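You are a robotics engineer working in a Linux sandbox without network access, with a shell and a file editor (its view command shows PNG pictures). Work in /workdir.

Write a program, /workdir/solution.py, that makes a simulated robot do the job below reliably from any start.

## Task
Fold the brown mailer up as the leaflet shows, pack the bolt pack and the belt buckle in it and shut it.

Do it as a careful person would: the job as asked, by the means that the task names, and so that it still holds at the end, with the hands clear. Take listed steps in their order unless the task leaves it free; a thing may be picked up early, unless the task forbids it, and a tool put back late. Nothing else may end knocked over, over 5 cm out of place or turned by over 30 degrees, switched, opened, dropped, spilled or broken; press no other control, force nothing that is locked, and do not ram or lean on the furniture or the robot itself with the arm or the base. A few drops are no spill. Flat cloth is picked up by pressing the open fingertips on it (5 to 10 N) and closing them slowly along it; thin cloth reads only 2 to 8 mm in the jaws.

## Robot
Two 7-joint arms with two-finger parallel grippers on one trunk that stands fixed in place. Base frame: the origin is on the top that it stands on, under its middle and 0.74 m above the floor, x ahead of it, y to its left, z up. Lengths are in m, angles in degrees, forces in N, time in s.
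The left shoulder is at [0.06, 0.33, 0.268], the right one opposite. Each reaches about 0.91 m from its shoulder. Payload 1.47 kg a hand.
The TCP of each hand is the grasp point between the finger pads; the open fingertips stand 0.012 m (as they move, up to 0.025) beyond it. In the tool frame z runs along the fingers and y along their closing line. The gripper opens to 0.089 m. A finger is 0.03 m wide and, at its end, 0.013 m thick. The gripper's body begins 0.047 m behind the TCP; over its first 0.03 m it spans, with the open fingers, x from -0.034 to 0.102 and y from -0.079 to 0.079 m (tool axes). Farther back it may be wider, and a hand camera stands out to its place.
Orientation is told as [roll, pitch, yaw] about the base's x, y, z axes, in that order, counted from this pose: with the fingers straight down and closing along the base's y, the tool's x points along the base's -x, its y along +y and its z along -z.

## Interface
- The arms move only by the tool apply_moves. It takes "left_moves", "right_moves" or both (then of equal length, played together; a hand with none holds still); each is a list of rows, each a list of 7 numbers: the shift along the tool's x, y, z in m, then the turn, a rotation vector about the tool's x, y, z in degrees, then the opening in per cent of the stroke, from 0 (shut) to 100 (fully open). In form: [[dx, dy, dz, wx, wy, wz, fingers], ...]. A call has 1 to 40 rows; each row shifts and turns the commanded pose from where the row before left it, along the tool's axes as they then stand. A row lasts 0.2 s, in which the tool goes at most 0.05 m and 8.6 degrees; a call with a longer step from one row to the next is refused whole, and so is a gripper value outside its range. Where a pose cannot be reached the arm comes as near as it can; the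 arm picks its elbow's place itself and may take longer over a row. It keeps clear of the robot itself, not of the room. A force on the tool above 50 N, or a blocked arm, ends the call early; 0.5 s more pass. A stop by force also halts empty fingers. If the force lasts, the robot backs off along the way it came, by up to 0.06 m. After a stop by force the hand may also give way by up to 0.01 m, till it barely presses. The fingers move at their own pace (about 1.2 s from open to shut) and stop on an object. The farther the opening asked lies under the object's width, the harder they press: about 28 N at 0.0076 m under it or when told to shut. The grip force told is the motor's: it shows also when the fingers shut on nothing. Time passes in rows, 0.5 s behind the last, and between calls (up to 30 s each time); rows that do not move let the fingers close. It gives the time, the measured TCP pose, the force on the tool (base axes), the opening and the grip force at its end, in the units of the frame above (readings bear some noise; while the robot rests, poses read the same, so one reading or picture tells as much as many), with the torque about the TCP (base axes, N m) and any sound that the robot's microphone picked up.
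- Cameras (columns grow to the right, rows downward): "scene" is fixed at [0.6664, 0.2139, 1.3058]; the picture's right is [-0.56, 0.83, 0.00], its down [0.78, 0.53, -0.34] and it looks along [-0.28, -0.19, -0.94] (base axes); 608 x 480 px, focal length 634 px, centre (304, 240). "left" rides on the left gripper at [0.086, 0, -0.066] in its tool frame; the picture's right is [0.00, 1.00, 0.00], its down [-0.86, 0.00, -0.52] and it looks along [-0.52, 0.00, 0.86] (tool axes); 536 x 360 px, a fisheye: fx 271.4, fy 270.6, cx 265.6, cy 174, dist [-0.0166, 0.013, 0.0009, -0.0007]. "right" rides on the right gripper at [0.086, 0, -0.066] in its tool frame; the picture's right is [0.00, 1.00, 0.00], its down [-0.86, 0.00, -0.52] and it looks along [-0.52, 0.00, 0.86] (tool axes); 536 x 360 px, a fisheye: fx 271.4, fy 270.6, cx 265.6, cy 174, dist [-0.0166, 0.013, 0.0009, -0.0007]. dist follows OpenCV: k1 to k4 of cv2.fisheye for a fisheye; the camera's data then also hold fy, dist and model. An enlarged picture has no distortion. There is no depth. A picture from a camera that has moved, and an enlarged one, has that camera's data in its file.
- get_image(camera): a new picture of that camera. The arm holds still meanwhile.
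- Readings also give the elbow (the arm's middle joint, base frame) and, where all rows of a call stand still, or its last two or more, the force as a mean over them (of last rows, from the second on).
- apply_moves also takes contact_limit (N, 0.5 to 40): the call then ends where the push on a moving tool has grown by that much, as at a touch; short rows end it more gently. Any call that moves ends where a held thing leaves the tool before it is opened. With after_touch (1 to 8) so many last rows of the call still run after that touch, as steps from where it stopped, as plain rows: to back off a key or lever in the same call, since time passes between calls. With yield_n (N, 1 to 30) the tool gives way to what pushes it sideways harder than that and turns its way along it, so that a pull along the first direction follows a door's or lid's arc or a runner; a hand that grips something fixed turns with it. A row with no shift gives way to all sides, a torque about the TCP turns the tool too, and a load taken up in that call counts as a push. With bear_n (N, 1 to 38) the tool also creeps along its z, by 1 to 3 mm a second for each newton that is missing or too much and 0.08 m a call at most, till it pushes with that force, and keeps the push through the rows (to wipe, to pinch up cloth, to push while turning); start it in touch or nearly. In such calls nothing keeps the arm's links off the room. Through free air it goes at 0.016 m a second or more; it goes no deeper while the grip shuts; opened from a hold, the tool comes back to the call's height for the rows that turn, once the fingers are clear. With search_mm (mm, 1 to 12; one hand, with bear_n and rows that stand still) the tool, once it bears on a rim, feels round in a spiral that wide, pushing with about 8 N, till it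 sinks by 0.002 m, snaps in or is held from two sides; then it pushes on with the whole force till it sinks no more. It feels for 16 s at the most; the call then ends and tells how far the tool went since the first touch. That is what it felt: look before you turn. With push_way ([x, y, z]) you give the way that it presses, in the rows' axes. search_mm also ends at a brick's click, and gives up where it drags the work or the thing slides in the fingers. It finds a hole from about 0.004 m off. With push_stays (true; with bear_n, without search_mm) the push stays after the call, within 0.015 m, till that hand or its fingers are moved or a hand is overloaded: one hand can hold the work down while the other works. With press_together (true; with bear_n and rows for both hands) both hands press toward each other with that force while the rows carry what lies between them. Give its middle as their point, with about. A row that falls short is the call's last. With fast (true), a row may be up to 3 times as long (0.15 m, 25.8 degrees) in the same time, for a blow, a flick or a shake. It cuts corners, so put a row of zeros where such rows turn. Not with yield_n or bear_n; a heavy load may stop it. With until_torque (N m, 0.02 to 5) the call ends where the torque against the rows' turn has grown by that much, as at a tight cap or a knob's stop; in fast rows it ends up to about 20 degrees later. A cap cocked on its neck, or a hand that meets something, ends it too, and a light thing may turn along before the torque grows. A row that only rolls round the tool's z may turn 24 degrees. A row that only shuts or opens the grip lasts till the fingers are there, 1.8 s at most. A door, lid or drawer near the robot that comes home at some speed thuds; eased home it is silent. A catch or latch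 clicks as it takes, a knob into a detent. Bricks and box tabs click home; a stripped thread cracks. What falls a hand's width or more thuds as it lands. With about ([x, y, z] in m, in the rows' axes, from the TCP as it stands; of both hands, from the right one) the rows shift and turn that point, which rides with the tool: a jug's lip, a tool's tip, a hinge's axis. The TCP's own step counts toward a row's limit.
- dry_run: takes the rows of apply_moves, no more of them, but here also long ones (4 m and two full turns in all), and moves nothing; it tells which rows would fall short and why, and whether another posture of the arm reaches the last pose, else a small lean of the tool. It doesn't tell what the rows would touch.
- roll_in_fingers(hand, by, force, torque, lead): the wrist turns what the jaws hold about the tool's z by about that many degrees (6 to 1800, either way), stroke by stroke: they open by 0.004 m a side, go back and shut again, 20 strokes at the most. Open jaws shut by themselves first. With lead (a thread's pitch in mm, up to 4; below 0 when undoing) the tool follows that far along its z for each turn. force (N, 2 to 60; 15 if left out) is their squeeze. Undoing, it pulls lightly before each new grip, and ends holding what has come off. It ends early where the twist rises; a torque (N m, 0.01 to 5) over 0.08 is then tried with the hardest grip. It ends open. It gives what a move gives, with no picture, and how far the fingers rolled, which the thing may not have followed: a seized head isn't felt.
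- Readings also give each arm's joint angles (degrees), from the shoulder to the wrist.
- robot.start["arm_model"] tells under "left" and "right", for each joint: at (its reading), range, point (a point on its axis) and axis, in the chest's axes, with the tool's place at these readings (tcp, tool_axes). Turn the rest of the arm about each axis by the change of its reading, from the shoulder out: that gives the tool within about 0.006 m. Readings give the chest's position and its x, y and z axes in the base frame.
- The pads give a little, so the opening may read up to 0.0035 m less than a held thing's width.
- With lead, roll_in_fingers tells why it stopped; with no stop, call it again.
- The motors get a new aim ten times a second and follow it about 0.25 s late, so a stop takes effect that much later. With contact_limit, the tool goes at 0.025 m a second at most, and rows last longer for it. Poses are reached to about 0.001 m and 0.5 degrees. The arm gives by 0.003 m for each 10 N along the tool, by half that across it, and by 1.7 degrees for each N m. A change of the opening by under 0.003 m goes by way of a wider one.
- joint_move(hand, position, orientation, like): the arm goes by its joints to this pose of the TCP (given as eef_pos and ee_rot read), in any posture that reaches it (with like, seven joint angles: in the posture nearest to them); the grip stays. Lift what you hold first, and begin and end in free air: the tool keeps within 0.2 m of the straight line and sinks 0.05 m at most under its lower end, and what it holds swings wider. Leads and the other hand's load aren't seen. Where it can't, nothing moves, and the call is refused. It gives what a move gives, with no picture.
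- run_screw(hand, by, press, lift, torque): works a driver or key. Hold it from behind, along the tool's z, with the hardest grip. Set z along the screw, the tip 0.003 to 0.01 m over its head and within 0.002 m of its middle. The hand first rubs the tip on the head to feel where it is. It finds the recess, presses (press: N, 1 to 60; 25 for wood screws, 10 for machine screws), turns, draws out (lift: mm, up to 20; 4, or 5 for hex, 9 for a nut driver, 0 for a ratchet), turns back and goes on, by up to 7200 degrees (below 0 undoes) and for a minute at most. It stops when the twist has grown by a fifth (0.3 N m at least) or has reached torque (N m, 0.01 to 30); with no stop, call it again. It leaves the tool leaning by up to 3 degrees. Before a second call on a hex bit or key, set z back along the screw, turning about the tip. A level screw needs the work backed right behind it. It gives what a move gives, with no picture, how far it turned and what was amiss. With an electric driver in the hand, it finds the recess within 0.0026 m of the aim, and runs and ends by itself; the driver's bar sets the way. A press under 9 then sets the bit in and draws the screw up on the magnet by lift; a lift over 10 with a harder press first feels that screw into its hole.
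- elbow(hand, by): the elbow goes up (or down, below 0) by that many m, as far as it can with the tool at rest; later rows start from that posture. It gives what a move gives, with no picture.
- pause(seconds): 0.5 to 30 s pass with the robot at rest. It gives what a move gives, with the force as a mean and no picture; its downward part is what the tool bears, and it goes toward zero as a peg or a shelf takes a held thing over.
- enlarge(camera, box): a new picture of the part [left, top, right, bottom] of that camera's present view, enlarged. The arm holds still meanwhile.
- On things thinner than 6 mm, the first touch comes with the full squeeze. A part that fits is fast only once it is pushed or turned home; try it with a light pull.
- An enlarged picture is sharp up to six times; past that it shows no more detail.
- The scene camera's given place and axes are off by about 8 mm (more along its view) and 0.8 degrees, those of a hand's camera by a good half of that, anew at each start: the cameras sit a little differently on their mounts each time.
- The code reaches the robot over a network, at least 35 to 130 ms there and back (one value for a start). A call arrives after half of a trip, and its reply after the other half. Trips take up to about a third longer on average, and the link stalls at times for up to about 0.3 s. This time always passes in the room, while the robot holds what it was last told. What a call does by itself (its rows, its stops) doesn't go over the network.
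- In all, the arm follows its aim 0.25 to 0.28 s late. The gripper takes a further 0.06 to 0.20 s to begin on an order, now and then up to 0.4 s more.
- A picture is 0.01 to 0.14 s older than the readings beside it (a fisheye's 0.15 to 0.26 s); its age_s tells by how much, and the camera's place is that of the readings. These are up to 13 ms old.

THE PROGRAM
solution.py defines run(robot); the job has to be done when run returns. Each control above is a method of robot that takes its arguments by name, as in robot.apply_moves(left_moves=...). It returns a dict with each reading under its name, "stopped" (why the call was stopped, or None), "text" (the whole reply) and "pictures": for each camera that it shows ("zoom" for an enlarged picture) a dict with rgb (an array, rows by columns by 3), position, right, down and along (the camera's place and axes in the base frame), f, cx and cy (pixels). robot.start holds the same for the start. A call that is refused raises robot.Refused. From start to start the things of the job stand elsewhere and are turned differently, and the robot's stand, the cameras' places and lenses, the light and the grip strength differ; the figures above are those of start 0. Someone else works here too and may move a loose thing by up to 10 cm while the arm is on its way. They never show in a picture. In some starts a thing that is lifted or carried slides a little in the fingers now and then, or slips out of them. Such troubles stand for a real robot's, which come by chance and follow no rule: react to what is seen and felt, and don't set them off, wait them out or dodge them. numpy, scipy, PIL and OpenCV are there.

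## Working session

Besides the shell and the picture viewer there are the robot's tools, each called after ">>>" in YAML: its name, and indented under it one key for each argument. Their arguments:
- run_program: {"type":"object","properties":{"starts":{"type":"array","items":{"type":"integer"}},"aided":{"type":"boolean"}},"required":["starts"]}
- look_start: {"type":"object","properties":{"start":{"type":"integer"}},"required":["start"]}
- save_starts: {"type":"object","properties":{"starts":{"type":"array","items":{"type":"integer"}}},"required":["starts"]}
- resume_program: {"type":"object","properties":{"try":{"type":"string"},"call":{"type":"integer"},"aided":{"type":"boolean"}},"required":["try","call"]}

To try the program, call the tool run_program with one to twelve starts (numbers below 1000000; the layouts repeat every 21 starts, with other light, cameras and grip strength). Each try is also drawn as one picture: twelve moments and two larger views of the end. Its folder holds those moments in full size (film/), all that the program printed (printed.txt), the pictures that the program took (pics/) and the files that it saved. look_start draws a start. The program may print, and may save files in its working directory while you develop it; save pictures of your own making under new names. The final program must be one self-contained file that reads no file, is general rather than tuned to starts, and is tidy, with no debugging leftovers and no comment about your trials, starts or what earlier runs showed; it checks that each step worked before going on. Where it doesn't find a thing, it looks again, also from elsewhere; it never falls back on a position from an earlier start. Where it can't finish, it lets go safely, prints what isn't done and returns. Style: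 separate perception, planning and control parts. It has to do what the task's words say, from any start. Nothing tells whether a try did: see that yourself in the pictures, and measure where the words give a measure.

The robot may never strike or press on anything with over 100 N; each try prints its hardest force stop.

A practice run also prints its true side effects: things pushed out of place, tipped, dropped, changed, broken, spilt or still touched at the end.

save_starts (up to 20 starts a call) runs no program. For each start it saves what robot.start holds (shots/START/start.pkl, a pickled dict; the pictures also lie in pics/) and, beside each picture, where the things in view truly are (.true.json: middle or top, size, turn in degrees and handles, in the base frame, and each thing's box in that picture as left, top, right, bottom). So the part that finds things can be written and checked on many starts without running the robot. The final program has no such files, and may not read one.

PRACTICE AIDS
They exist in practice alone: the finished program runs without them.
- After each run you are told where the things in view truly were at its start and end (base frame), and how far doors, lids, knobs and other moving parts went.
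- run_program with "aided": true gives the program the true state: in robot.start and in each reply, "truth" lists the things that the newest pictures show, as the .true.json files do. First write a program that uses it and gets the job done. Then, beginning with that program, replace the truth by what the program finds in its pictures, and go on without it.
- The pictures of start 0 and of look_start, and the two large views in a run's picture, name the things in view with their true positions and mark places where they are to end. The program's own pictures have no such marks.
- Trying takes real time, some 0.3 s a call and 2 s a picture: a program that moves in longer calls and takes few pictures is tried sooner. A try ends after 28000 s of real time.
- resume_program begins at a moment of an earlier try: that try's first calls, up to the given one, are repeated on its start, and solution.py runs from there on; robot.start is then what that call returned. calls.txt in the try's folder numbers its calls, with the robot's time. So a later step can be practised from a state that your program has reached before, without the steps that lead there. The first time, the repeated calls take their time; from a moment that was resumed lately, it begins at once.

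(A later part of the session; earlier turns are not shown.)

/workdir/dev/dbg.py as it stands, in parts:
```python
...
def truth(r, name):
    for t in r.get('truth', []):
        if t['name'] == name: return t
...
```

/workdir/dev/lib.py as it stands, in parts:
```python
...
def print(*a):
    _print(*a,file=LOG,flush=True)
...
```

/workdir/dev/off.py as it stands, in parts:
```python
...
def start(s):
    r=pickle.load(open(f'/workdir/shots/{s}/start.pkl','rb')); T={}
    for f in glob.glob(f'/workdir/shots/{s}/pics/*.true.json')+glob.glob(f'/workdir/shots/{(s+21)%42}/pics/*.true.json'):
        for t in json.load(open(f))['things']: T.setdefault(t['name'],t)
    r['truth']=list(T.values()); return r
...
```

```bash
cd /workdir && cat dev/s1.py dev/off.py dev/fake.py; cat dev/t12.py dev/t13.py dev/t14.py
```

```text
def obstacles(room, M, walls=False, lid=False):
    room.work = [(M, ((-.145, -.11, -1), (.145, .11, .07)))] * walls + [(M, ((-.14, .04, -1), (.14, .15, .23)))] * lid
def drag(A, arm, M, dx):
    w = [M.hand((0, -.02, z), UP, V, STROKE) for z in (.12, .008)]
    w = A.prepare(arm, w + [w[1].shifted((dx, 0, 0))])
    A.move(arm, w[:2]); A.move(arm, [w[1].shifted((0, 0, -.012))], contact_limit=2.)
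    h = A.aim[arm].shifted((0, 0, -.0015)); A.move(arm, [h]); trace('press', h.p, A.force(arm))
    A.move(arm, [h.shifted((dx, 0, 0))], step=.008); trace('drag', dx, A.force(arm), state(A.reply))
    A.move(arm, [A.aim[arm].shifted((0, 0, .1))])
def front(A):
    M = true_frame(A.reply); arm = 'right' if M.yaw < 100 else 'left'; u = .06 if M.yaw < 90 else -.06
    for k in range(4):
        M = true_frame(A.reply); dx = A.room.front + .018 - M.to_base((u, -HALF_DEPTH - .036, 0))[0]
        if dx < .004: break
        drag(A, arm, M, dx)
    sk = (35 if arm == 'left' else -35) - (M.yaw - 90)
    P = lambda a, w=0.: pinch(M, -1, a, .036, u, sk, w)
    w = [P(0, .03).backed(.06).shifted((0, 0, .1)), P(0, .03).backed(.06), P(0, .03), P(0)] + [P(a) for a in range(10, 131, 10)] + [P(a) for a in range(120, 79, -10)]
    w += [P(80, .03), P(80, .03).backed(.09)]
    w = A.prepare(arm, w); A.move(arm, w[:2]); A.move(arm, w[2:3], step=.015); trace('at', state(A.reply), A.force(arm)); A.grip(arm, 0); trace('grip', A.opening(arm), A.force(arm), state(A.reply))
    for a, b in ((4, 7), (7, 13), (13, 17), (17, 22)):
        A.move(arm, w[a:b], swing=5.1); trace('fold', A.opening(arm), A.force(arm), state(A.reply))
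    A.grip(arm, .03); A.move(arm, w[-1:]); trace('free', state(A.reply))
    return arm
def park(A, arm):
    s = 1 if arm == 'left' else -1
    A.prepare(arm, [Frame(0, 0, 0).hand((.45, s * .36, .25), UP, U, A.aim[arm].width)])
def slide(M, goal, bulge):
    return [Frame(M.x + (goal.x - M.x) * f + bulge[0] * sin(180 * f), M.y + (goal.y - M.y) * f + bulge[1] * sin(180 * f), M.yaw + wrap(goal.yaw - M.yaw) * f) for f in np.linspace(0, 1, 15)[1:]]
def take(A, side, frames=(), lid=False):
    arm = 'left' if side > 0 else 'right'; M = true_frame(A.reply); obstacles(A.room, M, True, lid)
    def P(F, a, w=0.):
        tip, along, n = hinged(-HALF_DEPTH, a, -1, .024, -.05); return F.mirrored(side).hand(tip, along, -U, w)
    w = [P(M, 75, .05).backed(.09), P(M, 75, .05), P(M, 75), P(M, 90)] + [P(F, 90) for F in frames]
    w = A.prepare(arm, w + [w[-1].backed(.09)], False); A.grip(arm, .05); A.move(arm, w[:2], step=.02); A.grip(arm, 0); trace('grip', A.opening(arm), A.force(arm), state(A.reply))
    A.move(arm, w[3:-1], step=.02, swing=5); trace('carried', A.force(arm), state(A.reply))
def leave(A, side):
    arm = 'left' if side > 0 else 'right'; M = true_frame(A.reply).mirrored(side); p = M.to_base((0, -HALF_DEPTH, CARD / 2)); h = A.aim[arm]
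    R = turn(true_frame(A.reply).axes[:, 0], 17); h = Hand(p + R @ (h.p - p), R @ h.R, 0)
    A.move(arm, [h], swing=5); A.grip(arm, .04); A.move(arm, [h.opened(.04).backed(.07)]); trace('left', state(A.reply))
def back(A, side=1):
    M = true_frame(A.reply).mirrored(side); obstacles(A.room, M, True); arm = 'right' if side > 0 else 'left'; oth = OTHER[arm]
    leave(A, side)
    w = [M.hand((.01, -.01, .003 + z), bearing(-90, 70), V, 0) for z in (.12, .004)]
    pin = A.prepare(oth, w, False); A.grip(oth, 0); A.move(oth, pin); A.pin(oth, 15); trace('pin', A.force(oth))
    P = lambda a, w=0.: pinch(M, 1, a, .13, .108, 90, w)
    w = [P(0, .03).backed(.05).shifted((0, 0, .12)), P(0, .03).backed(.05), P(0, .03), P(0)] + [P(a + 6 * (a == 130)) for a in range(10, 131, 10)] + [P(a) for a in (120, 110, 100, 85, 73)]
    w += [P(73, .04), P(73, .04).backed(.06)]
    w = A.prepare(arm, w, False); A.grip(arm, .03)
    A.move(arm, w[:2]); A.move(arm, w[2:3], step=.015); trace('at', state(A.reply), A.force(arm)); A.grip(arm, 0); trace('grip', A.opening(arm), A.force(arm), state(A.reply))
    for a, b in ((4, 5), (5, 7), (7, 12), (12, 14), (14, 17), (17, 22)):
        A.move(arm, w[a:b], swing=5.1); trace('fold', A.opening(arm), A.force(arm), A.force(oth), state(A.reply))
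        if b == 12:
            A.unpin(oth); A.move(oth, [pin[1].backed(.1), pin[1].backed(.1).shifted(M.axes @ (-.22, 0, .03))])
    A.grip(arm, .04); A.move(arm, w[-1:]); trace('free', state(A.reply))
def ears(A, side=1):
    M = true_frame(A.reply).mirrored(side); obstacles(A.room, M, True, True); arm = 'right' if side > 0 else 'left'
    H = lambda u, v, z=.028: M.hand((u, v, z), bearing(0, 30), UP, 0)
    parts = [[H(.17, -.09), H(.125, -.09)], [H(.127, -.06)], [H(.122, -.037), H(.11, -.026)], [H(.09, -.019)], [H(.074, -.023)], [H(.1, -.02), H(.17, -.02)],
             [H(.19, .12), H(.125, .12)], [H(.125, .065)], [H(.122, .048), H(.11, .036)], [H(.092, .031)], [H(.074, .036)], [H(.1, .03), H(.18, .03)],
             [H(.18, .15, .13), H(.11, .15, .13), H(.11, .065, .13)], [H(.11, .12, .13), H(.2, .12, .13)]]
    A.prepare(arm, [H(.2, -.09, .1)] + sum(parts, []), False); A.grip(arm, 0)
    for w in parts:
        A.move(arm, w, step=.012); trace('ear', np.round(A.force(arm), 1), state(A.reply))
def run(robot, corner=(.36, .54)):
    A = Arms(robot, Room(*corner))
    park(A, 'left'); arm = front(A); park(A, 'right')
    take(A, 1, slide(true_frame(A.reply), Frame(A.room.front - .08, -.02, -55), (.05, -.03)))
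    back(A); take(A, 1, [Frame(A.room.front - .08, -.02, -55)], True); ears(A); zoom(robot, (.28, -.02, .05), .15)
# offline helpers
import sys,pickle,json,glob,os
os.chdir('/tmp')
for f in sorted(glob.glob('/workdir/src/[a-f]_*.py'))+['/workdir/dev/dbg.py']: exec(compile(open(f).read(),f,'exec'))
trace=print
CORNER={0:(.36,.49),1:(.31,.39),3:(.31,.39),6:(.31,.39),5:(.36,.39),10:(.36,.39),**{k:(.36,.44) for k in(2,4,7,8,18)},**{k:(.36,.49) for k in(13,15,16)},**{k:(.36,.54) for k in(9,11,12,14,17,19,20)}}
def start(s):
    r=pickle.load(open(f'/workdir/shots/{s}/start.pkl','rb')); T={}
    for f in glob.glob(f'/workdir/shots/{s}/pics/*.true.json')+glob.glob(f'/workdir/shots/{(s+21)%42}/pics/*.true.json'):
        for t in json.load(open(f))['things']: T.setdefault(t['name'],t)
    r['truth']=list(T.values()); return r
def why(room,arm,path,now,other):
    b=best_postures(room,arm,[path],now,other)
    if not b:
        seeds=np.random.default_rng(0).uniform(JOINT_LOW,JOINT_HIGH,(100,7))
        print('unreachable at',[i for i,h in enumerate(path) if not solve(arm,h,seeds,40)[1].any()],'of',len(path)); return
    for c,p,q in b[:1]:
        T=follow(arm,q,path)[0][:,0]; C=spheres(arm,T); out={}
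        for i,box in enumerate(room.fixed): out['fix%d'%i]=np.where(LINK>=2,box_gap(C,*box)-RADIUS,1)
        near=(LINK>=3)&(LINK<7); out['table']=np.where(near,box_gap(C,*room.table)-RADIUS,1)
        out['handtable']=np.where((LINK==7)&~FINGER,box_gap(C,(-1,-2,-.04),(room.front,room.end,-.008))-RADIUS,1)
        for i,(f,box) in enumerate(room.work): out['work%d'%i]=np.where(near,box_gap(f.from_base(C),*box)-RADIUS,1)
        d=lambda a,ra,b,rb:(np.linalg.norm(a[:,:,None]-b[:,None],axis=-1)-ra[:,None]-rb).min(2)
        out['self']=np.where(LINK>=5,d(C,RADIUS,C[:,LINK<=2],RADIUS[LINK<=2]),1); m=(LINK==3)|(LINK==4); out['self2']=np.where(LINK==7,d(C,RADIUS,C[:,m],RADIUS[m]),1)
        if other is not None: out['other']=np.where(LINK>=2,d(C,RADIUS,spheres(OTHER[arm],other),RADIUS),1)
        print('  why %.3f'%c,np.round(T[0]),np.round(T[-1]),'J6min %.0f J4 %.0f-%.0f lim %.0f'%(np.abs(T[:,5]).min(),T[:,3].min(),T[:,3].max(),np.minimum(T-JOINT_LOW,JOINT_HIGH-T).min()),' '.join('%s=%.3f@%d/%d:s%d'%(k,v.min(),v.min(1).argmin(),len(T),v.min(0).argmin()-len(LINK_SPHERES)) for k,v in out.items() if v.min()<.025))
_prep=Arms.prepare
def prep(s,arm,path,*a,**k):
    try: return _prep(s,arm,path,*a,**k)
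    except Trouble: why(s.room,arm,sum(path.values(),[]),s.joints(arm),s.joints(OTHER[arm])); raise
Arms.prepare=prep
# own rough MuJoCo model of card + floating grippers, with the robot's API (kinematic arms)
import mujoco
from PIL import Image,ImageDraw
EAR=[(.09,.0595),(.138,.0595),(.142,.0635),(.142,.1012),(.1175,.115),(.09,.117)]
WING=[(.0827,.1225),(.0905,.124),(.103,.1305),(.117,.1425),(.1355,.168),(.1355,.2025),(.0827,.222)]
def rect(a,b,c,d): return [(a,c),(b,c),(b,d),(a,d)]
PAN=[('floor',None,rect(-.0933,.0933,-.0565,.0565),None,None,0),
 ('front wall','floor',rect(-.09,.09,-.1192,-.0565),(0,-.0565),(-1,0),.18),
 ('back wall','floor',rect(-.09,.09,.0565,.1194),(0,.0565),(1,0),.18),
 ('lid','back wall',rect(-.0827,.0827,.1194,.229),(0,.1194),(1,0),.165),
 ('tuck flap','lid',[(-.077,.229),(.077,.229),(.077,.265),(.071,.279),(.057,.2845),(-.057,.2845),(-.071,.279),(-.077,.265)],(0,.229),(1,0),.154)]
for s,n in((1,'right'),(-1,'left')):
    m=lambda P,t=1:[(s*a,t*b) for a,b in P]
    PAN+=[(n+' front ear','front wall',m(EAR,-1),(s*.09,0),(0,-s),.057),(n+' back ear','back wall',m(EAR),(s*.09,0),(0,-s),.057),
     (n+' outer wall','floor',m([(.0933,-.0555),(.099,-.0577),(.1562,-.0577),(.1562,.0577),(.099,.0577),(.0933,.0555)]),(s*.0933,0),(0,-s),.113),
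     (n+' wall top',n+' outer wall',m(rect(.1562,.163,-.053,.053)),(s*.1562,0),(0,-s),.106),
     (n+' inner wall',n+' wall top',m([(.163,-.053),(.2235,-.0505),(.2235,.0505),(.163,.053)]),(s*.163,0),(0,-s),.106),
     (n+' lid wing','lid',m(WING),(s*.0827,0),(0,-s),.1)]
FING=[(0,0),(.008,0),(.013,-.012),(.018,-.04),(.033,-.058),(.028,-.067),(.004,-.052),(0,-.04)]
class Refused(Exception): pass
class Fake:
    Refused=Refused
    def __init__(s,st,pose=None,ang=None,physics=True,mu=.6,joints=None):
        r=start(st); s.C=CORNER[st%21]; m=truth(r,'brown mailer'); pose=pose or (*m['centre'][:2],m['yaw']); s.physics=physics; s.things=[t for t in r['truth'] if t['name'] in('bolt pack','belt buckle')]
        s.q={h:np.array((joints or {}).get(h,r[h+'_joint angles']),float) for h in OTHER}; s.cmd={h:tuple(x[0] for x in tool_pose(h,s.q[h])) for h in OTHER}; s.g={h:.089 for h in OTHER}; s.t=0; s.room=Room(*s.C); s.seen={}; s.mingap=1
        A='';vs=lambda V:' '.join('%.5f'%x for v in V for x in v)
        def body(name):
            nonlocal A
            n,par,P,piv,ax,L=next(p for p in PAN if p[0]==name); A+=f'<mesh name="{n}" vertex="{vs([(a,b,z) for a,b in P for z in(-.0015,.0015)])}"/>'
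            j='<freejoint/>' if par is None else f'<joint name="{n}" pos="{piv[0]} {piv[1]} 0" axis="{ax[0]} {ax[1]} 0" range="-100 175" armature="3e-5" damping="{.02*L}" frictionloss="{.05*L}"/>'
            at=f'pos="{pose[0]} {pose[1]} .0015" euler="0 0 {pose[2]}"' if par is None else ''
            return f'<body name="{n}" {at}>{j}<geom name="{n}" type="mesh" mesh="{n}" density="170" friction="{mu}"/>'+''.join(body(p[0]) for p in PAN if p[1]==n)+'</body>'
        card=body('floor'); G='';E='';ACT=''
        for k in(1,-1): A+=f'<mesh name="f{k}" vertex="{vs([(x,k*y,z) for y,z in FING for x in(-.015,.015)])}"/>'
        for h in OTHER:
            p,R=s.cmd[h]; at=f'pos="{vs([p])}" quat="{vs([Rotation.from_matrix(R).as_quat(scalar_first=True)])}"'; c='contype="2" conaffinity="1" '
            G+=f'<body name="m{h}" mocap="true" {at}/><body name="{h}" {at} gravcomp="1"><freejoint/><inertial pos="0 0 0" mass="1" diaginertia=".01 .01 .01"/>'
            for n,pos,size in(('palm','0 0 -.062','.03 .036 .015'),('body','0 0 -.12','.037 .05 .05'),('knuckle','0 0 -.062','.012 .079 .015'),('cam','.086 0 -.068','.016 .016 .016'),('box','-.06 0 -.1','.023 .022 .022'),('wrist','0 0 -.22','.038 .038 .05')):
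                G+=f'<geom name="{h[0]}.{n}" type="box" pos="{pos}" size="{size}" {c} friction="{mu}"/>'
            for k in(1,-1):
                G+=f'<body gravcomp="1"><inertial pos="0 0 0" mass=".05" diaginertia="1e-4 1e-4 1e-4"/><joint name="{h}y{k}" type="slide" axis="0 {k} 0" damping="40" armature=".3"/><joint name="{h}z{k}" type="slide" axis="0 0 1" damping="150" armature=".5"/><geom name="{h[0]}.f{k:+d}" type="mesh" mesh="f{k}" {c} friction="{mu}"/><geom name="{h[0]}.pad{k:+d}" type="box" pos="0 {k*.0018} -.019" size=".015 .002 .019" {c} friction=".69" condim="4"/></body>'
                ACT+=f'<position name="{h}y{k}" joint="{h}y{k}" kp="7400" forcerange="-28 28"/><position name="{h}z{k}" joint="{h}z{k}" kp="60000"/>'
            G+='</body>'; E+=f'<joint joint1="{h}y1" joint2="{h}y-1" solref=".003 1"/>'
        s.m=mujoco.MjModel.from_xml_string(f'<mujoco><option timestep=".001" integrator="implicitfast" cone="elliptic" impratio="10"><flag multiccd="enable"/></option><default><geom solref=".003 1" solimp=".98 .999 .001"/></default><asset>{A}</asset><worldbody><geom name="table" type="box" pos="{s.C[0]-.5} {s.C[1]-1} -.02" size=".5 1 .02" friction="{mu}"/>{card}{G}</worldbody><equality>{E}</equality><actuator>{ACT}</actuator></mujoco>')
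        s.d=mujoco.MjData(s.m); s.J=[s.m.joint(p[0]).id for p in PAN[1:]]; s.qa=s.m.jnt_qposadr[s.J]; s.L=np.array([p[5] for p in PAN[1:]]); s.mx=np.full(len(s.J),6.); s.th0=np.zeros(len(s.J)); s.lock=set()
        for k,mxv in (ang or {}).items():
            i=[SHORT(p[0]) for p in PAN[1:]].index(k); s.mx[i]=mxv; s.th0[i]=.6*mxv-2; s.d.qpos[s.qa[i]]=np.radians(s.th0[i]+2)
            if mxv==90 and k[1:] in('ow','wt','iw'): s.lock.add(k[0]); s.d.qpos[s.qa[i]]=np.pi/2
            if mxv<0: s.mx[i]=60; s.th0[i]=mxv; s.d.qpos[s.qa[i]]=np.radians(mxv)
            if mxv==91: s.d.qpos[s.qa[i]]=np.pi/2; s.mx[i]=150; s.th0[i]=88
        s.aim={h:s.cmd[h] for h in OTHER}; s.w={h:.089 for h in OTHER}; s.F={h:np.zeros(3) for h in OTHER}; s.film=[]; s.quiet=False
        for h in OTHER:
            for k in(1,-1): s.d.joint(f'{h}y{k}').qpos=.0445; s.d.joint(f'{h}z{k}').qpos=.012
        s.ids={h:(s.m.body(h).id,s.m.joint(s.m.body(h).jntadr[0]).qposadr[0],s.m.body(h).dofadr[0],[s.m.actuator(f'{h}{a}{k}').id for a in'yz' for k in(1,-1)],s.m.joint(f'{h}y1').qposadr[0]) for h in OTHER}
        mujoco.mj_forward(s.m,s.d); s.run(.5); s.start=s.reply(None)
    def run(s,T):
        s.t+=T
        if not s.physics:
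            for h in OTHER: s.aim[h]=s.cmd[h]; s.w[h]=s.g[h]; s.teleport(h)
            return
        d=s.d;m=s.m
        for _ in range(int(round(T/.004))):
            th=np.degrees(d.qpos[s.qa]); s.mx=np.maximum(s.mx,th); span=np.maximum(.55*s.mx,6)
            s.th0=np.clip(s.th0,th-span,th+27.5); s.th0+=np.maximum(.6*th-2-s.th0,0)*(th>0)*.004/3; k=s.L*1.05/np.radians(span); rest=s.th0.copy()
            for n in('l','r'):
                I=[i for i,p in enumerate(PAN[1:]) if SHORT(p[0]) in(n+'ow',n+'wt',n+'iw')]
                e=d.body(('left' if n=='l' else 'right')+' inner wall'); f=d.body('floor'); P=f.xmat.reshape(3,3).T@(e.xpos+e.xmat.reshape(3,3)@[.2235*(1 if n=='r' else -1),0,0]-f.xpos)
                if abs(abs(P[0])-.0863)<.002 and P[2]<.006 and th[I].sum()>250: s.lock.add(n)
                if n in s.lock: k[I]=3; rest[I]=90
            m.jnt_stiffness[s.J]=k; m.qpos_spring[s.qa]=np.radians(rest)
            for h in OTHER:
                b,qa,da,act,fy=s.ids[h]; p,R=s.aim[h]; P,Q=s.cmd[h]
                if s.aim[h] is not s.cmd[h]: s.aim[h]=(p+(P-p)*.04,R@Rotation.from_rotvec(Rotation.from_matrix(R.T@Q).as_rotvec()*.04).as_matrix())
                p,R=s.aim[h]; Rn=d.xmat[b].reshape(3,3); e=Rn.T@R
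                F=5000*(p-d.qpos[qa:qa+3]); d.qfrc_applied[da:da+3]=F-140*d.qvel[da:da+3]; s.F[h]=.9*s.F[h]-.1*d.qfrc_applied[da:da+3]
                d.qfrc_applied[da+3:da+6]=34*.5*np.array([e[2,1]-e[1,2],e[0,2]-e[2,0],e[1,0]-e[0,1]])-1.1*d.qvel[da+3:da+6]
                g=s.g[h] if s.g[h]>0 else -.006; s.w[h]+=np.clip(g-s.w[h],-.0003,.0003); d.ctrl[act[:2]]=s.w[h]/2; d.ctrl[act[2:]]=finger_reach(max(0,2*d.qpos[fy]))
            mujoco.mj_step(m,d,4)
        f=np.zeros(6)
        for i in range(d.ncon):
            a,b=(m.geom(g).name for g in d.contact[i].geom)
            if ('.' in a)!=('.' in b):
                mujoco.mj_contactForce(m,d,i,f); a,b=(a,b) if '.' in a else (b,a); k=a+':'+SHORT(b); s.seen[k]=max(s.seen.get(k,0),f[0])
    def teleport(s,h):
        b,qa,da,act,fy=s.ids[h]; s.aim[h]=s.cmd[h]; s.d.qpos[qa:qa+3]=s.cmd[h][0]; s.d.qpos[qa+3:qa+7]=Rotation.from_matrix(s.cmd[h][1]).as_quat(scalar_first=True); mujoco.mj_kinematics(s.m,s.d)
    def pose(s,h): b=s.d.body(h); return b.xpos.copy(),b.xmat.reshape(3,3).copy()
    def reply(s,stopped):
        r={'t':s.t,'stopped':stopped,'text':'heard: click' if len(s.lock)>getattr(s,'nl',9) or not s.physics else '','pictures':{}}
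        for h in OTHER:
            p,R=s.pose(h); r.update({h+'_eef_pos':p,h+'_ee_rot':Rotation.from_matrix(R@FINGERS_DOWN).as_euler('xyz',degrees=True),h+'_ft_force':s.F[h].copy(),h+'_gripper_width':2*s.d.qpos[s.ids[h][4]] if s.physics else s.g[h],h+'_joint angles':s.q[h]})
        f=s.d.body('floor'); R=f.xmat.reshape(3,3)
        r['truth']=s.things+[{'name':'brown mailer','centre':[round(float(x),3) for x in f.xpos],'yaw':np.degrees(np.arctan2(R[1,0],R[0,0])),'tilt':int(np.degrees(np.arccos(min(1,R[2,2]))))}]+[{'name':'brown mailer '+p[0],'now':np.degrees(s.d.qpos[a])} for p,a in zip(PAN[1:],s.qa)]
        if not s.quiet and s.t>.6 and s.physics: print(state(r),'|',' '.join('%s=%.0f'%kv for kv in s.seen.items() if kv[1]>.3),'LOCK'+''.join(s.lock) if s.lock else '')
        s.seen={}; s.nl=len(s.lock); return r
    def apply_moves(s,left_moves=None,right_moves=None,contact_limit=None,bear_n=None,push_stays=False,**kw):
        W={h:m for h,m in(('left',left_moves),('right',right_moves)) if m}; stopped=None; F0={h:s.F[h].copy() for h in W}
        def bear():
            for _ in range(200):
                e={h:bear_n+s.F[h]@s.cmd[h][1][:,2] for h in W}
                for h in W: p,R=s.cmd[h]; s.cmd[h]=(p+R[:,2]*np.clip(e[h]*.002,-.016,.016)*.04,R)
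                s.run(.04)
                if max(map(abs,e.values()))<1: break
        if bear_n and s.physics: bear()
        for i in range(len(next(iter(W.values())))):
            a={h:s.cmd[h] for h in W}
            for h in W:
                row=np.array(W[h][i]); assert np.linalg.norm(row[:3])<=.05 and np.linalg.norm(row[3:6])<=8.6
                s.g[h]=row[6]*.00089
            n=10 if not contact_limit else max(10,int(max(np.linalg.norm(W[h][i][:3]) for h in W)/.0005))
            for j in range(1,n+1) if s.physics else [n]:
                for h in W: row=np.array(W[h][i]); p,R=a[h]; s.cmd[h]=(p+R@row[:3]*j/n,R@Rotation.from_rotvec(np.radians(row[3:6])*j/n).as_matrix())
                s.run(.02 if s.physics else .2)
                if contact_limit and any(np.linalg.norm(s.F[h]-F0[h])>contact_limit for h in W): stopped='changed by as much'
                if any(np.linalg.norm(s.F[h])>50 for h in W): stopped='force'
                if stopped: break
            if all(not any(W[h][i][:6]) for h in W):
                for _ in range(18):
                    if any(abs(s.w[h]-(s.g[h] or -.006))>1e-4 for h in W) and s.physics: s.run(.1)
            for h in W:
                q,ok=solve(h,Hand(*s.cmd[h],0),s.q[h],10); s.q[h]=q[0]; g=s.room.gap(h,q,s.q[OTHER[h]],True)[0]; s.mingap=min(s.mingap,g)
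                if not ok[0] or g<.003: print('  !! kin',h,ok,'%.3f'%g,np.round(q[0]))
            if stopped:
                for h in W: s.cmd[h]=s.pose(h)
                break
        s.run(.5); s.snap(); return s.reply(stopped)
    def joint_move(s,hand,position,orientation,like):
        s.cmd[hand]=(np.array(position),Rotation.from_euler('xyz',orientation,degrees=True).as_matrix()@FINGERS_DOWN); s.t+=np.abs(like-s.q[hand]).max()/50; s.q[hand]=np.array(like); s.teleport(hand); s.run(.1); q=s.quiet; s.quiet=True; r=s.reply(None); s.quiet=q; return r
    def pause(s,seconds):
        s.run(min(seconds,1)); s.t+=max(0,seconds-1); th=np.degrees(s.d.qpos[s.qa]); s.th0+=np.maximum(.6*th-2-s.th0,0)*(th>0)*(1-np.exp(-max(0,seconds-1)/3)); s.run(.2); return s.reply(None)
    def snap(s): s.film.append((s.d.geom_xpos.copy(),s.d.geom_xmat.copy()))
    def draw(s,idx,az=-30,el=30,centre=None,scale=1300,cols=4,size=(320,300)):
        from scipy.spatial import ConvexHull
        m=s.m; w=bearing(az,el); rt=unit(np.cross(UP,w)); up=np.cross(w,rt); rows=-(-len(idx)//cols); out=Image.new('RGB',(size[0]*cols,size[1]*rows))
        for n,k in enumerate(idx):
            X,Rm=s.film[k]; c=np.array(centre if centre is not None else X[1]+[0,0,.05]); zb=np.full(size[::-1],-9.); im=np.full((size[1],size[0],3),230,np.uint8); gy,gx=np.mgrid[:size[1],:size[0]]
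                if m.geom_type[g]==7: i=m.geom_dataid[g]; V=m.mesh_vert[m.mesh_vertadr[i]:][:m.mesh_vertnum[i]].astype(float)
                else: V=np.array([(a,b,e) for a in(-1,1) for b in(-1,1) for e in(-1,1)])*m.geom_size[g]
                V=V@Rm[g].reshape(3,3).T+X[g]-c; H=ConvexHull(V); nm=m.geom(g).name; col=np.array((110,150,200) if g==0 else (200,90,90) if nm[:2]=='l.' else (90,170,90) if nm[:2]=='r.' else (230,175,110) if 'ear' not in nm and 'wing' not in nm and 'inner' not in nm else (240,215,130))
                for T,e in zip(H.simplices,H.equations):
                    if e[:3]@w<1e-3: continue
                    P=np.c_[size[0]/2+scale*V[T]@rt,size[1]/2-scale*V[T]@up]; mk=np.zeros(size[::-1],np.uint8); cv2.fillConvexPoly(mk,np.round(P*16).astype(np.int32),1,shift=4); yy,xx=np.nonzero(mk)
                    z=-(e[3]+(xx-size[0]/2)/scale*(e[:3]@rt)-(yy-size[1]/2)/scale*(e[:3]@up))/(e[:3]@w); z=np.minimum(z,(V[T]@w).max()); ok=z>zb[yy,xx]; zb[yy[ok],xx[ok]]=z[ok]; im[yy[ok],xx[ok]]=col*(.7+.3*e[:3]@unit([.5,-.3,1]))
            I=Image.fromarray(im); ImageDraw.Draw(I).text((3,3),str(k),fill=(0,0,0)); out.paste(I,(n%cols*size[0],n//cols*size[1]))
        out.save('/workdir/pics/a.png')
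exec(open('/workdir/dev/off.py').read())
from multiprocessing import Pool
J={'left':np.array([-81,-41,60,126,35,80,145.]),'right':np.array([-40,-20,31,126,11,71,-14.])}
def ev(a):
    stage,C,(dx,y,yaw)=a; room=Room(*C); B=Frame(C[0]-dx,y,yaw); side=-1 if stage=='B' else 1; M=B.mirrored(side)
    room.work=[(B,((-.145,-.07,-1),(.145,.07,.07)))]+[(B,((-.14,.05,-1),(.14,.12,.16))),(B,((-.09,.1,.1),(.09,.18,.2)))]
    u,r={'A':(-.05,.028),'B':(-.043,.028),'C':(-.043,.036)}[stage]
    h=holder(M,85,u,r,.04); b=best_postures(room,'left',[[h.backed(.07),h,holder(M,90,u,r)]+[holder(M,80,u,r)]*(stage=='A')],J['left'],None)
    if not b: return a,'no holder'
    q=follow('left',b[0][2],[h.backed(.07),holder(M,90,u,r)])[0][-1,0]; out=['L%.0f'%(1000*b[0][0])]
    def f(n,S,o=q,both=False):
        P=sum(S.values(),[]); c=best_postures(room,'right',[P]+[[x.flipped() for x in P]]*both,J['right'],o); out.append(n+('%.0f'%(1000*c[0][0]) if c else '-'))
    if stage=='A': f('back',back_wall_stroke(M))
    if stage in'AB':
        f('fe',ear_stroke(M,-1)); f('be',ear_stroke(M,1)|(nudge_stroke(M) if side>0 else {})); f('roll',side_wall_stroke(M))
    if stage=='B': f('tuck',tuck_stroke(M,85,48)); f('wing',wing_bend_stroke(M,85,48)); f('sq',wing_squeeze_stroke(M,85,48,False))
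    if stage=='C':
        room.table=((-1,-2,-.1),(*C,.005)); f('wing',wing_bend_stroke(M,85,48)); f('all',wing_squeeze_stroke(M,85,48,True)); room.work=room.work[:1]; f('shut',shut_stroke(B),None,True)
    return a,' '.join(out)
if __name__=='__main__':
    L=[(sys.argv[1],C,p) for p in eval(sys.argv[2]) for C in eval(sys.argv[3] if len(sys.argv)>3 else '[(.31,.39),(.36,.39),(.36,.54)]')]
    for a,r in Pool(2).imap(ev,L): print(a[2],a[1],r)
exec(open('/workdir/dev/off.py').read())
P=np.array([(*np.array(a)+(np.array(b)-a)*f,0) for n,(_,_,_,o) in PANELS.items() if 'front' not in n for a,b in zip(o,o[1:]+o[:1]) for f in np.linspace(0,1,8)])
for s in range(21):
    r=start(s); xe,ye=CORNER[s]; m=truth(r,'brown mailer'); I=[truth(r,n) for n in('bolt pack','belt buckle')]
    B=Frame(xe-.08,m['centre'][1],m['yaw']); G=Frame(min(.29,xe-.053),-.07,-60); out=[]
    for bulge in((0,0),(.04,0),(.04,-.04),(.07,-.02)):
        W=np.concatenate([f.to_base(P) for f in slide(B,G,G.yaw-B.yaw,bulge)[2:]]); c=[]
        for t,h in zip(I,((.035,.0225),(.049,.023))):
            q=Frame(*t['centre'][:2],t['yaw']).from_base(W); c.append(box_gap(q,(-h[0],-h[1],-1),(*h,1)).min())
        c.append(np.linalg.norm(W[:,:2],axis=1).min()-.045); out.append(' '.join('%4.0f'%(1000*x) for x in c))
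    print('%2d'%s,(xe,ye),m['centre'][:2],m['yaw'],'P',I[0]['centre'][:2],I[0]['yaw'],'B',I[1]['centre'][:2],I[1]['yaw'],' | '.join(out))
print(I)
exec(open('/workdir/dev/off.py').read())
def proj(p,X):
    d=(X-p['position'])@np.array([p['right'],p['down'],p['along']]).T; r=np.hypot(d[:,0],d[:,1])
    s=np.arctan2(r,d[:,2])/r if p.get('model') else 1/d[:,2]
    return d[:,:2]*s[:,None]*p['f']+[p['cx'],p['cy']]
rng=np.random.default_rng(0)
for s in range(0,40,2):
    r=start(s); xe,ye=CORNER[s%21]; m=truth(r,'brown mailer'); M=Frame(*m['centre'][:2],m['yaw']); o=[]
    for c in('scene','right','left'):
        p=r['pictures'][c]; im=cv2.blur(p['rgb'].astype(np.float32),(3,3))
        for n,X,sel in(('card',M.to_base(rng.uniform((-.09,-.1,0),(.09,.1,0),(400,3))),lambda a:a[:,0]>.12),('tab',rng.uniform((.1,-.4,0),(xe,ye,0),(900,3)),lambda a:a[:,1]>.1),('flo',rng.uniform((.6,-.5,-.74),(1.2,.5,-.74),(400,3)),lambda a:a[:,1]<0)):
            q=proj(p,X).astype(int); q=q[((q>0)&(q<im.shape[1::-1])).all(1)]; v=im[q[:,1],q[:,0]]+8; a=np.log(v[:,[0,2]]/v[:,1:2]); k=sel(a)
            o.append('%s %5.2f %5.2f %3.0f'%(n[0],*np.median(a[k],0),np.median(v[k,1])) if k.sum()>25 else ' '*17)
    print('%2d'%s,' '.join(o[:3]),'|',' '.join(o[3:6]),'|',' '.join(o[6:]))
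```

```bash
cd /workdir && ls shots/0 shots/0/pics && cat shots/0/pics/*scene*.true.json | head -c 3500; echo; cat shots/0/pics/*_right.json; ls runs; ls runs/038_start14; ls runs/038_start14/pics
```

```text
shots/0:
pics
start.pkl

shots/0/pics:
000_left.json
000_left.png
000_left.true.json
000_right.json
000_right.png
000_right.true.json
000_scene.json
000_scene.png
000_scene.true.json
{"time_s": 0.0, "things": [{"name": "brown mailer", "centre": [0.248, 0.014, 0.002], "size": [0.186, 0.113, 0.003], "yaw": 83.0, "tilt": 0, "foot_top_z": [0.0, 0.003], "box": [296, 199, 395, 288]}, {"name": "bolt pack", "centre": [0.282, -0.283, 0.009], "size": [0.07, 0.045, 0.017], "yaw": -139.0, "tilt": 0, "foot_top_z": [0.0, 0.017], "box": [224, 168, 239, 199]}, {"name": "brown mailer inside", "top": [0.244, 0.014, 0.003], "size": [0.142, 0.086], "yaw": 83.0}, {"name": "belt buckle", "centre": [0.248, 0.325, 0.011], "size": [0.098, 0.046, 0.022], "yaw": 23.0, "tilt": 0, "foot_top_z": [0.0, 0.022], "box": [455, 298, 481, 346]}, {"name": "brown mailer left front ear", "centre": [0.32, -0.111, 0.002], "handles": [[0.314, -0.129, 0.002]], "moves": "turns", "axis": [-0.99, 0.12, 0.0], "pivot": [0.325, -0.086, 0.002], "now": -0.0, "shut_open": [90.0, 0.0], "box": [267, 223, 296, 255]}, {"name": "brown mailer front wall", "centre": [0.335, 0.003, 0.002], "moves": "turns", "axis": [-0.12, -0.99, 0.0], "pivot": [0.304, 0.007, 0.002], "now": 0.0, "shut_open": [90.0, 0.0], "box": [278, 235, 360, 309]}, {"name": "brown mailer right front ear", "centre": [0.347, 0.118, 0.002], "handles": [[0.345, 0.138, 0.002]], "moves": "turns", "axis": [0.99, -0.12, 0.0], "pivot": [0.346, 0.093, 0.002], "now": -0.0, "shut_open": [90.0, 0.0], "box": [342, 288, 372, 319]}, {"name": "brown mailer right inner wall",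 "centre": [0.27, 0.207, 0.002], "handles": [[0.273, 0.23, 0.002]], "moves": "turns", "axis": [0.99, -0.12, 0.0], "pivot": [0.267, 0.176, 0.002], "now": 0.0, "shut_open": [90.0, 0.0]}, {"name": "brown mailer left wall top", "centre": [0.229, -0.145, 0.002], "moves": "turns", "axis": [-0.99, 0.12, 0.0], "pivot": [0.229, -0.141, 0.002], "now": 0.0, "shut_open": [90.0, 0.0], "box": [274, 182, 308, 216]}, {"name": "brown mailer left outer wall", "centre": [0.233, -0.11, 0.002], "moves": "turns", "axis": [-0.99, 0.12, 0.0], "pivot": [0.237, -0.079, 0.002], "now": -0.0, "shut_open": [90.0, 0.0], "box": [275, 182, 330, 234]}, {"name": "brown mailer left inner wall", "centre": [0.225, -0.179, 0.002], "handles": [[0.222, -0.202, 0.002]], "moves": "turns", "axis": [-0.99, 0.12, 0.0], "pivot": [0.228, -0.148, 0.002], "now": 0.0, "shut_open": [90.0, 0.0], "box": [255, 166, 306, 214]}, {"name": "brown mailer right wall top", "centre": [0.266, 0.172, 0.002], "moves": "turns", "axis": [0.99, -0.12, 0.0], "pivot": [0.266, 0.169, 0.002], "now": 0.0, "shut_open": [90.0, 0.0]}, {"name": "brown mailer right outer wall", "centre": [0.262, 0.138, 0.002], "moves": "turns", "axis": [0.99, -0.12, 0.0], "pivot": [0.258, 0.106, 0.002], "now": -0.0, "shut_open": [90.0, 0.0], "box": [362, 251, 411, 294]}, {"name": "brown mailer right back ear", "centre": [0.175, 0.138, 0.002], "handles": [[0.181, 0.157, 0.002]], "moves": "turns", "axis": [0.99, -0.12, 0.0], "pivot": [0.17, 0.113, 0.002], "now": 0.0, "shut_open": [90.0, 0.0], "box": [394, 230, 425, 262]}, {"name": "brown mailer left back ear", "centre": [0.148, -0.09, 0.002], "handles": [[0.15, -0.11, 0.002]], "moves": "turns", "axis": [-0.99, 0.12, 0.0], "pivot": [0.149, -0.065, 0.002], "now": 0.0, "shut_open": [90.0, 0.0], "box": [316, 172, 348, 199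]}, {"name": "brown mailer back wall", "centre": [0.16, 0.024, 0.002], "moves": "turns", "axis": [0.12, 0.99, 0.0], "pivot": [0.191, 0.02, 0.002], "now": -0.0, "shut_open": [90.0, 0.0], "box": [331, 181, 412, 250]}]}
{"position": [0.3489, -0.157, 0.3004], "right": [-0.0007, 1.0, -0.0011], "down": [0.8566, 0.0011, 0.516], "along": [0.516, -0.0005, -0.8566], "f": 271.4, "cx": 265.6, "cy": 174.0, "fy": 270.6, "dist": [-0.0166, 0.013, 0.0009, -0.0007], "model": "fisheye", "age_s": 0.209}002_start1
002_start11
002_start8
003_start11
004_start11
005_start11
006_start12
007_start8
008_start14
009_start14
010_start11
012_start33
013_start11
014_start11
015_start11
016_start11
017_start11
018_start2
019_start14
020_start14
021_start14
022_start14
023_start14
024_start14
025_start14
026_start14
027_start14
028_start14
029_start14
030_start14
031_start14
032_start14
033_start14
034_start14
035_start14
036_start14
037_start14
038_start14
calls.txt
film
film.png
log.txt
pics
printed.txt
solution.py
290_zoom.json
290_zoom.png
313_scene.json
313_scene.png
314_zoom.json
314_zoom.png
316_zoom.json
316_zoom.png
```

```bash
cd /workdir && export OMP_NUM_THREADS=1 OPENBLAS_NUM_THREADS=1; python dev/t13.py; stat -c '%y %n' runs/002_start*/solution.py runs/002_start*/film.png runs/002_start*/printed.txt; grep -E "press|drag|^at|grip" runs/019_start14/log.txt | cut -c1-150 | head -20; tail -3 runs/019_start14/calls.txt | cut -c1-200
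```

```text
 0 (0.36, 0.49) [0.248, 0.014] 83.0 P [0.282, -0.283] -139.0 B [0.248, 0.325] 23.0    8   27   -4 |   10   29   20 |    3   64   20 |   10   56   38
 1 (0.31, 0.39) [0.176, -0.11] 68.0 P [0.2, -0.4] -128.0 B [0.044, 0.187] 123.0   88    5  -28 |   89   24   -5 |   65   43   -6 |   83   46   16
 2 (0.36, 0.44) [0.24, -0.045] 83.0 P [0.247, -0.382] 75.0 B [0.2, 0.281] 80.0   97    6    2 |   87   12   26 |   63   46   10 |   71   41   33
 3 (0.31, 0.39) [0.167, -0.101] 119.0 P [0.244, -0.44] -138.0 B [0.114, 0.23] 22.0   76   26  -31 |   78   43  -37 |   53   73  -42 |   65   72  -36
 4 (0.36, 0.44) [0.247, -0.045] 122.0 P [0.15, -0.432] 105.0 B [0.287, 0.335] -45.0  129   58  -38 |  142   55  -18 |  111   89  -15 |  140   74    2
 5 (0.36, 0.39) [0.247, -0.052] 83.0 P [0.245, -0.397] 102.0 B [0.228, 0.222] -164.0  107  -23    2 |  102  -18   23 |   78   17    7 |   86    7   30
 6 (0.31, 0.39) [0.163, -0.116] 119.0 P [0.2, -0.388] 145.0 B [0.121, 0.217] -165.0   24   13  -34 |   28   28  -41 |    3   58  -32 |   20   59  -31
 7 (0.36, 0.44) [0.201, -0.053] 63.0 P [0.26, -0.307] -1.0 B [0.184, 0.317] -91.0   41   45   13 |   41   54   36 |   36   83   33 |   41   71   52
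 8 (0.36, 0.44) [0.197, -0.045] 60.0 P [0.203, -0.331] -33.0 B [0.197, 0.354] -173.0   87  102   16 |   83  106   46 |   61  135   38 |   64  124   59
 9 (0.36, 0.54) [0.216, 0.113] 118.0 P [0.195, -0.317] 159.0 B [0.274, 0.394] 89.0   75   41    0 |   75   41    9 |   75   66  -11 |   75   57   11
10 (0.36, 0.39) [0.235, -0.067] 105.0 P [0.194, -0.363] 16.0 B [0.225, 0.334] -168.0   44   93  -38 |   50  101  -18 |   22  136   -9 |   48  124    4
11 (0.36, 0.54) [0.238, 0.043] 63.0 P [0.139, -0.243] 129.0 B [0.179, 0.375] -35.0   46   37   10 |   51   44   48 |   31   69   51 |   53   56   72
12 (0.36, 0.54) [0.198, 0.073] 95.0 P [0.123, -0.202] 47.0 B [0.222, 0.397] 142.0    9   59   -1 |   29   58   22 |    0   97   20 |   35   82   39
13 (0.36, 0.49) [0.225, 0.038] 70.0 P [0.26, -0.265] -48.0 B [0.306, 0.333] 110.0   -5    8   11 |   -5    0   47 |   -5   37   41 |   -5   14   64
14 (0.36, 0.54) [0.216, 0.062] 71.0 P [0.129, -0.211] -74.0 B [0.263, 0.376] 87.0   19   30    9 |   32   27   47 |   12   63   50 |   37   45   70
15 (0.36, 0.49) [0.243, -0.012] 55.0 P [0.213, -0.369] 88.0 B [0.263, 0.324] -119.0   98   17   12 |   98   13   50 |   98   44   54 |   98   33   75
16 (0.36, 0.49) [0.212, 0.074] 106.0 P [0.29, -0.337] 127.0 B [0.251, 0.412] -76.0   54   71    1 |   54   77   22 |   54  116    1 |   54   97   22
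17 (0.36, 0.54) [0.21, 0.101] 75.0 P [0.291, -0.259] -9.0 B [0.19, 0.374] -44.0  -10    3   11 |  -10    6   47 |  -10   36   48 |  -10   24   69
18 (0.36, 0.44) [0.197, -0.047] 54.0 P [0.228, -0.361] 60.0 B [0.202, 0.353] 109.0   89   73   17 |   89   78   51 |   85  102   50 |   89   96   72
19 (0.36, 0.54) [0.207, 0.083] 70.0 P [0.199, -0.289] 152.0 B [0.265, 0.358] 9.0   53   15   10 |   53   16   48 |   53   47   48 |   53   34   70
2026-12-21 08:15:39.267379583 +0000 runs/002_start1/solution.py
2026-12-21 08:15:37.672710229 +0000 runs/002_start11/solution.py
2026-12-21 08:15:36.703856233 +0000 runs/002_start8/solution.py
1970-01-01 00:00:00.000000000 +0000 runs/002_start1/film.png
1970-01-01 00:00:00.000000000 +0000 runs/002_start11/film.png
1970-01-01 00:00:00.000000000 +0000 runs/002_start8/film.png
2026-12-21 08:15:44.402010949 +0000 runs/002_start1/printed.txt
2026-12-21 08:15:43.082010901 +0000 runs/002_start11/printed.txt
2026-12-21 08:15:42.606010884 +0000 runs/002_start8/printed.txt
press [0.2356 0.0566 0.0139] [-1.2 -0.2  4.4]
drag 0.05500544248963379 [-3.5 -0.5  7.5] t9 M[0.25, 0.06, 0.002] y71 t0 
press [0.2716 0.0534 0.0139] [-0.4  0.2  2.6]
drag 0.020005442489633762 [-0.2  0.2  1.6] t16 M[0.259, 0.06, 0.001] y71 t0 
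press [0.2785 0.0545 0.0138] [-2.4 -1.1  4.7]
drag 0.012005442489633755 [-1.9  0.7  3.3] t22 M[0.265, 0.06, 0.002] y71 t0 
press [0.285  0.0544 0.0138] [0.7 0.1 4.1]
drag 0.00600544248963375 [-1.8  0.   6.3] t29 M[0.269, 0.06, 0.002] y72 t0 
at t38 M[0.269, 0.06, 0.002] y72 t0  [ 9.  -5.6 -0.7]
grip 0.0031 [10.1 -3.  -0.3] t40 M[0.269, 0.06, 0.002] y72 t0 
grip 0.0029 [0.  0.  3.4] t64 M[0.262, 0.062, 0.002] y71 t0 fw=74
at t92 M[0.281, -0.022, 0.002] y-55 t0 fw=65 [-0.2  0.3  0. ]
grip 0.0028 [ 1.  -0.1  0.9] t94 M[0.281, -0.022, 0.002] y-55 t0 fw=65
grip 0.0028 [0.1 1.1 0.7] t124 M[0.28, -0.021, 0.002] y-56 t0 bw=62 fw=75
88 159.6 s apply_moves
89 162.8 s apply_moves
90 162.8 s enlargeTraceback (most recent call last):
  File "/workdir/dev/t13.py", line 9, in <module>
    q=Frame(*t['centre'][:2],t['yaw']).from_base(W); c.append(box_gap(q,(-h[0],-h[1],-1),(*h,1)).min())
             ~^^^^^^^^^^
TypeError: 'NoneType' object is not subscriptable
```

```bash
cd /workdir
cat > dev/t15.py <<'E'
exec(open('/workdir/dev/off.py').read())
from PIL import Image
def proj(p,X):
    d=(X-p['position'])@np.array([p['right'],p['down'],p['along']]).T; r=np.hypot(d[:,0],d[:,1])
    s=np.arctan2(r,d[:,2])/r if p.get('model') else 1/d[:,2]
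    return d[:,:2]*s[:,None]*p['f']+[p['cx'],p['cy']]
out=Image.new('RGB',(1200,800)); k={'bolt pack':0,'belt buckle':12}
for s in range(40):
    r=start(s)
    for n in k:
        t=truth(r,n)
        for c in('right','left','scene'):
            p=r['pictures'][c]
            if not t: continue
            q=proj(p,np.array([t['centre']]))[0]; h=55 if c!='scene' else 40
            if h<q[0]<p['rgb'].shape[1]-h and 25<q[1]<(240 if c!='scene' else 440) and k[n]%12<(7 if c=='scene' else 12) and k[n]<(12 if n=='bolt pack' else 24) and (c!='scene' or s%3==0):
                out.paste(Image.fromarray(p['rgb']).crop((q[0]-h,q[1]-h,q[0]+h,q[1]+h)).resize((200,200),Image.BICUBIC),(k[n]%6*200,k[n]//6*200)); k[n]+=1
out.save('/workdir/pics/a.png'); print(k)
E
python dev/t15.py
```

```text
{'bolt pack': 12, 'belt buckle': 22}
```

View /workdir/pics/a.png

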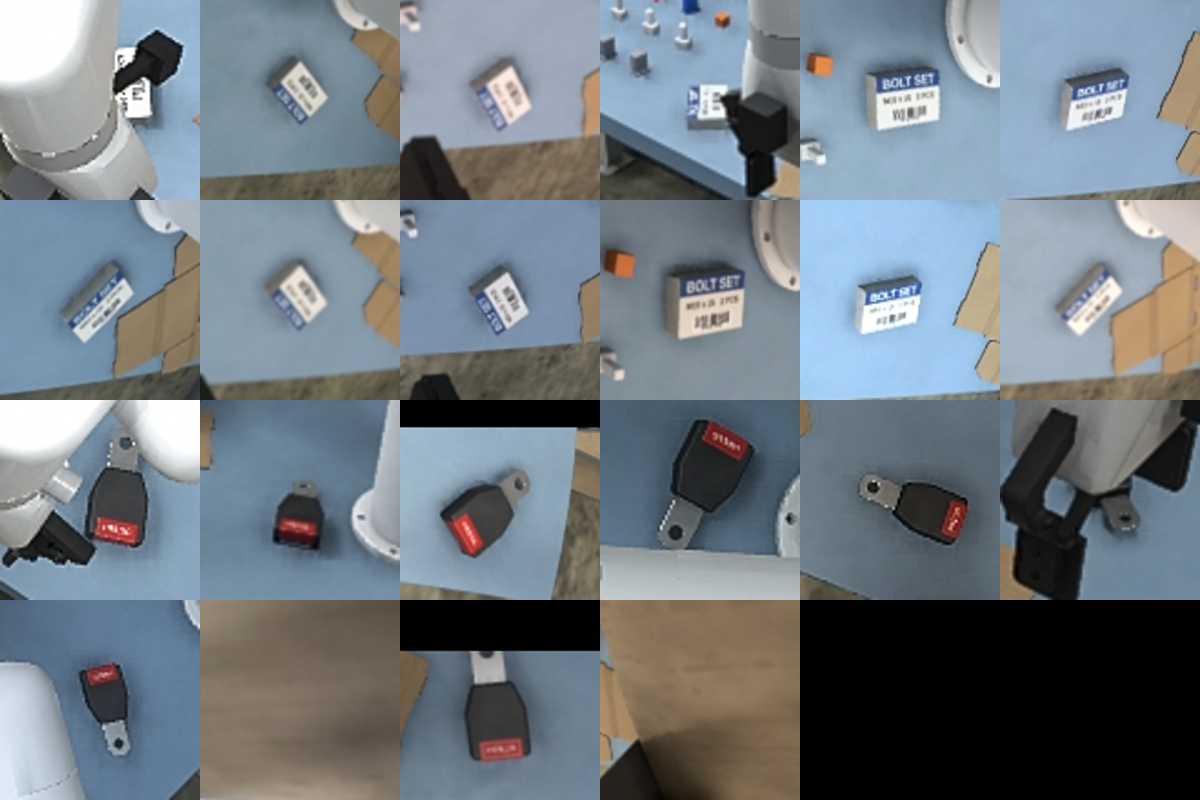

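```bash
cd /workdir && export OMP_NUM_THREADS=1 OPENBLAS_NUM_THREADS=1; cat > dev/t16.py <<'E'
exec(open('/workdir/dev/off.py').read())
from PIL import Image
def proj(p,X):
    d=(X-p['position'])@np.array([p['right'],p['down'],p['along']]).T; r=np.hypot(d[:,0],d[:,1])
    s=np.arctan2(r,d[:,2])/r if p.get('model') else 1/d[:,2]
    return d[:,:2]*s[:,None]*p['f']+[p['cx'],p['cy']]
rng=np.random.default_rng(0); out=Image.new('RGB',(536*3,240*4)); n=0
for s in (2,4,9,13,17,24,30,34,35,38,23,26):
    r=start(s); p=r['pictures']['right']; im=cv2.GaussianBlur(p['rgb'].astype(np.float32),(0,0),1)+8; tint=np.log(im[...,[0,2]]/im[...,1:2])
    q=proj(p,rng.uniform((.05,-.5,0),(.3,.38,0),(2000,3))).astype(int); q=q[((q>0)&(q<(536,240))).all(1)]; a=tint[q[:,1],q[:,0]]; a=a[a[:,1]-a[:,0]>.1]
    if len(a)<20: continue
    t=tint-np.median(a,0); w=(t[...,0]-t[...,1])/2
    if n<6:
        out.paste(Image.fromarray(p['rgb'][:240]),(n%3*536,n//3*480))
        out.paste(Image.fromarray(cv2.applyColorMap(np.clip(w[:240]/.5*255,0,255).astype(np.uint8),cv2.COLORMAP_JET)[...,::-1]),(n%3*536,n//3*480+240)); n+=1
out.save('/workdir/pics/a.png')
E
python dev/t16.py
```

```text
(no output)
```

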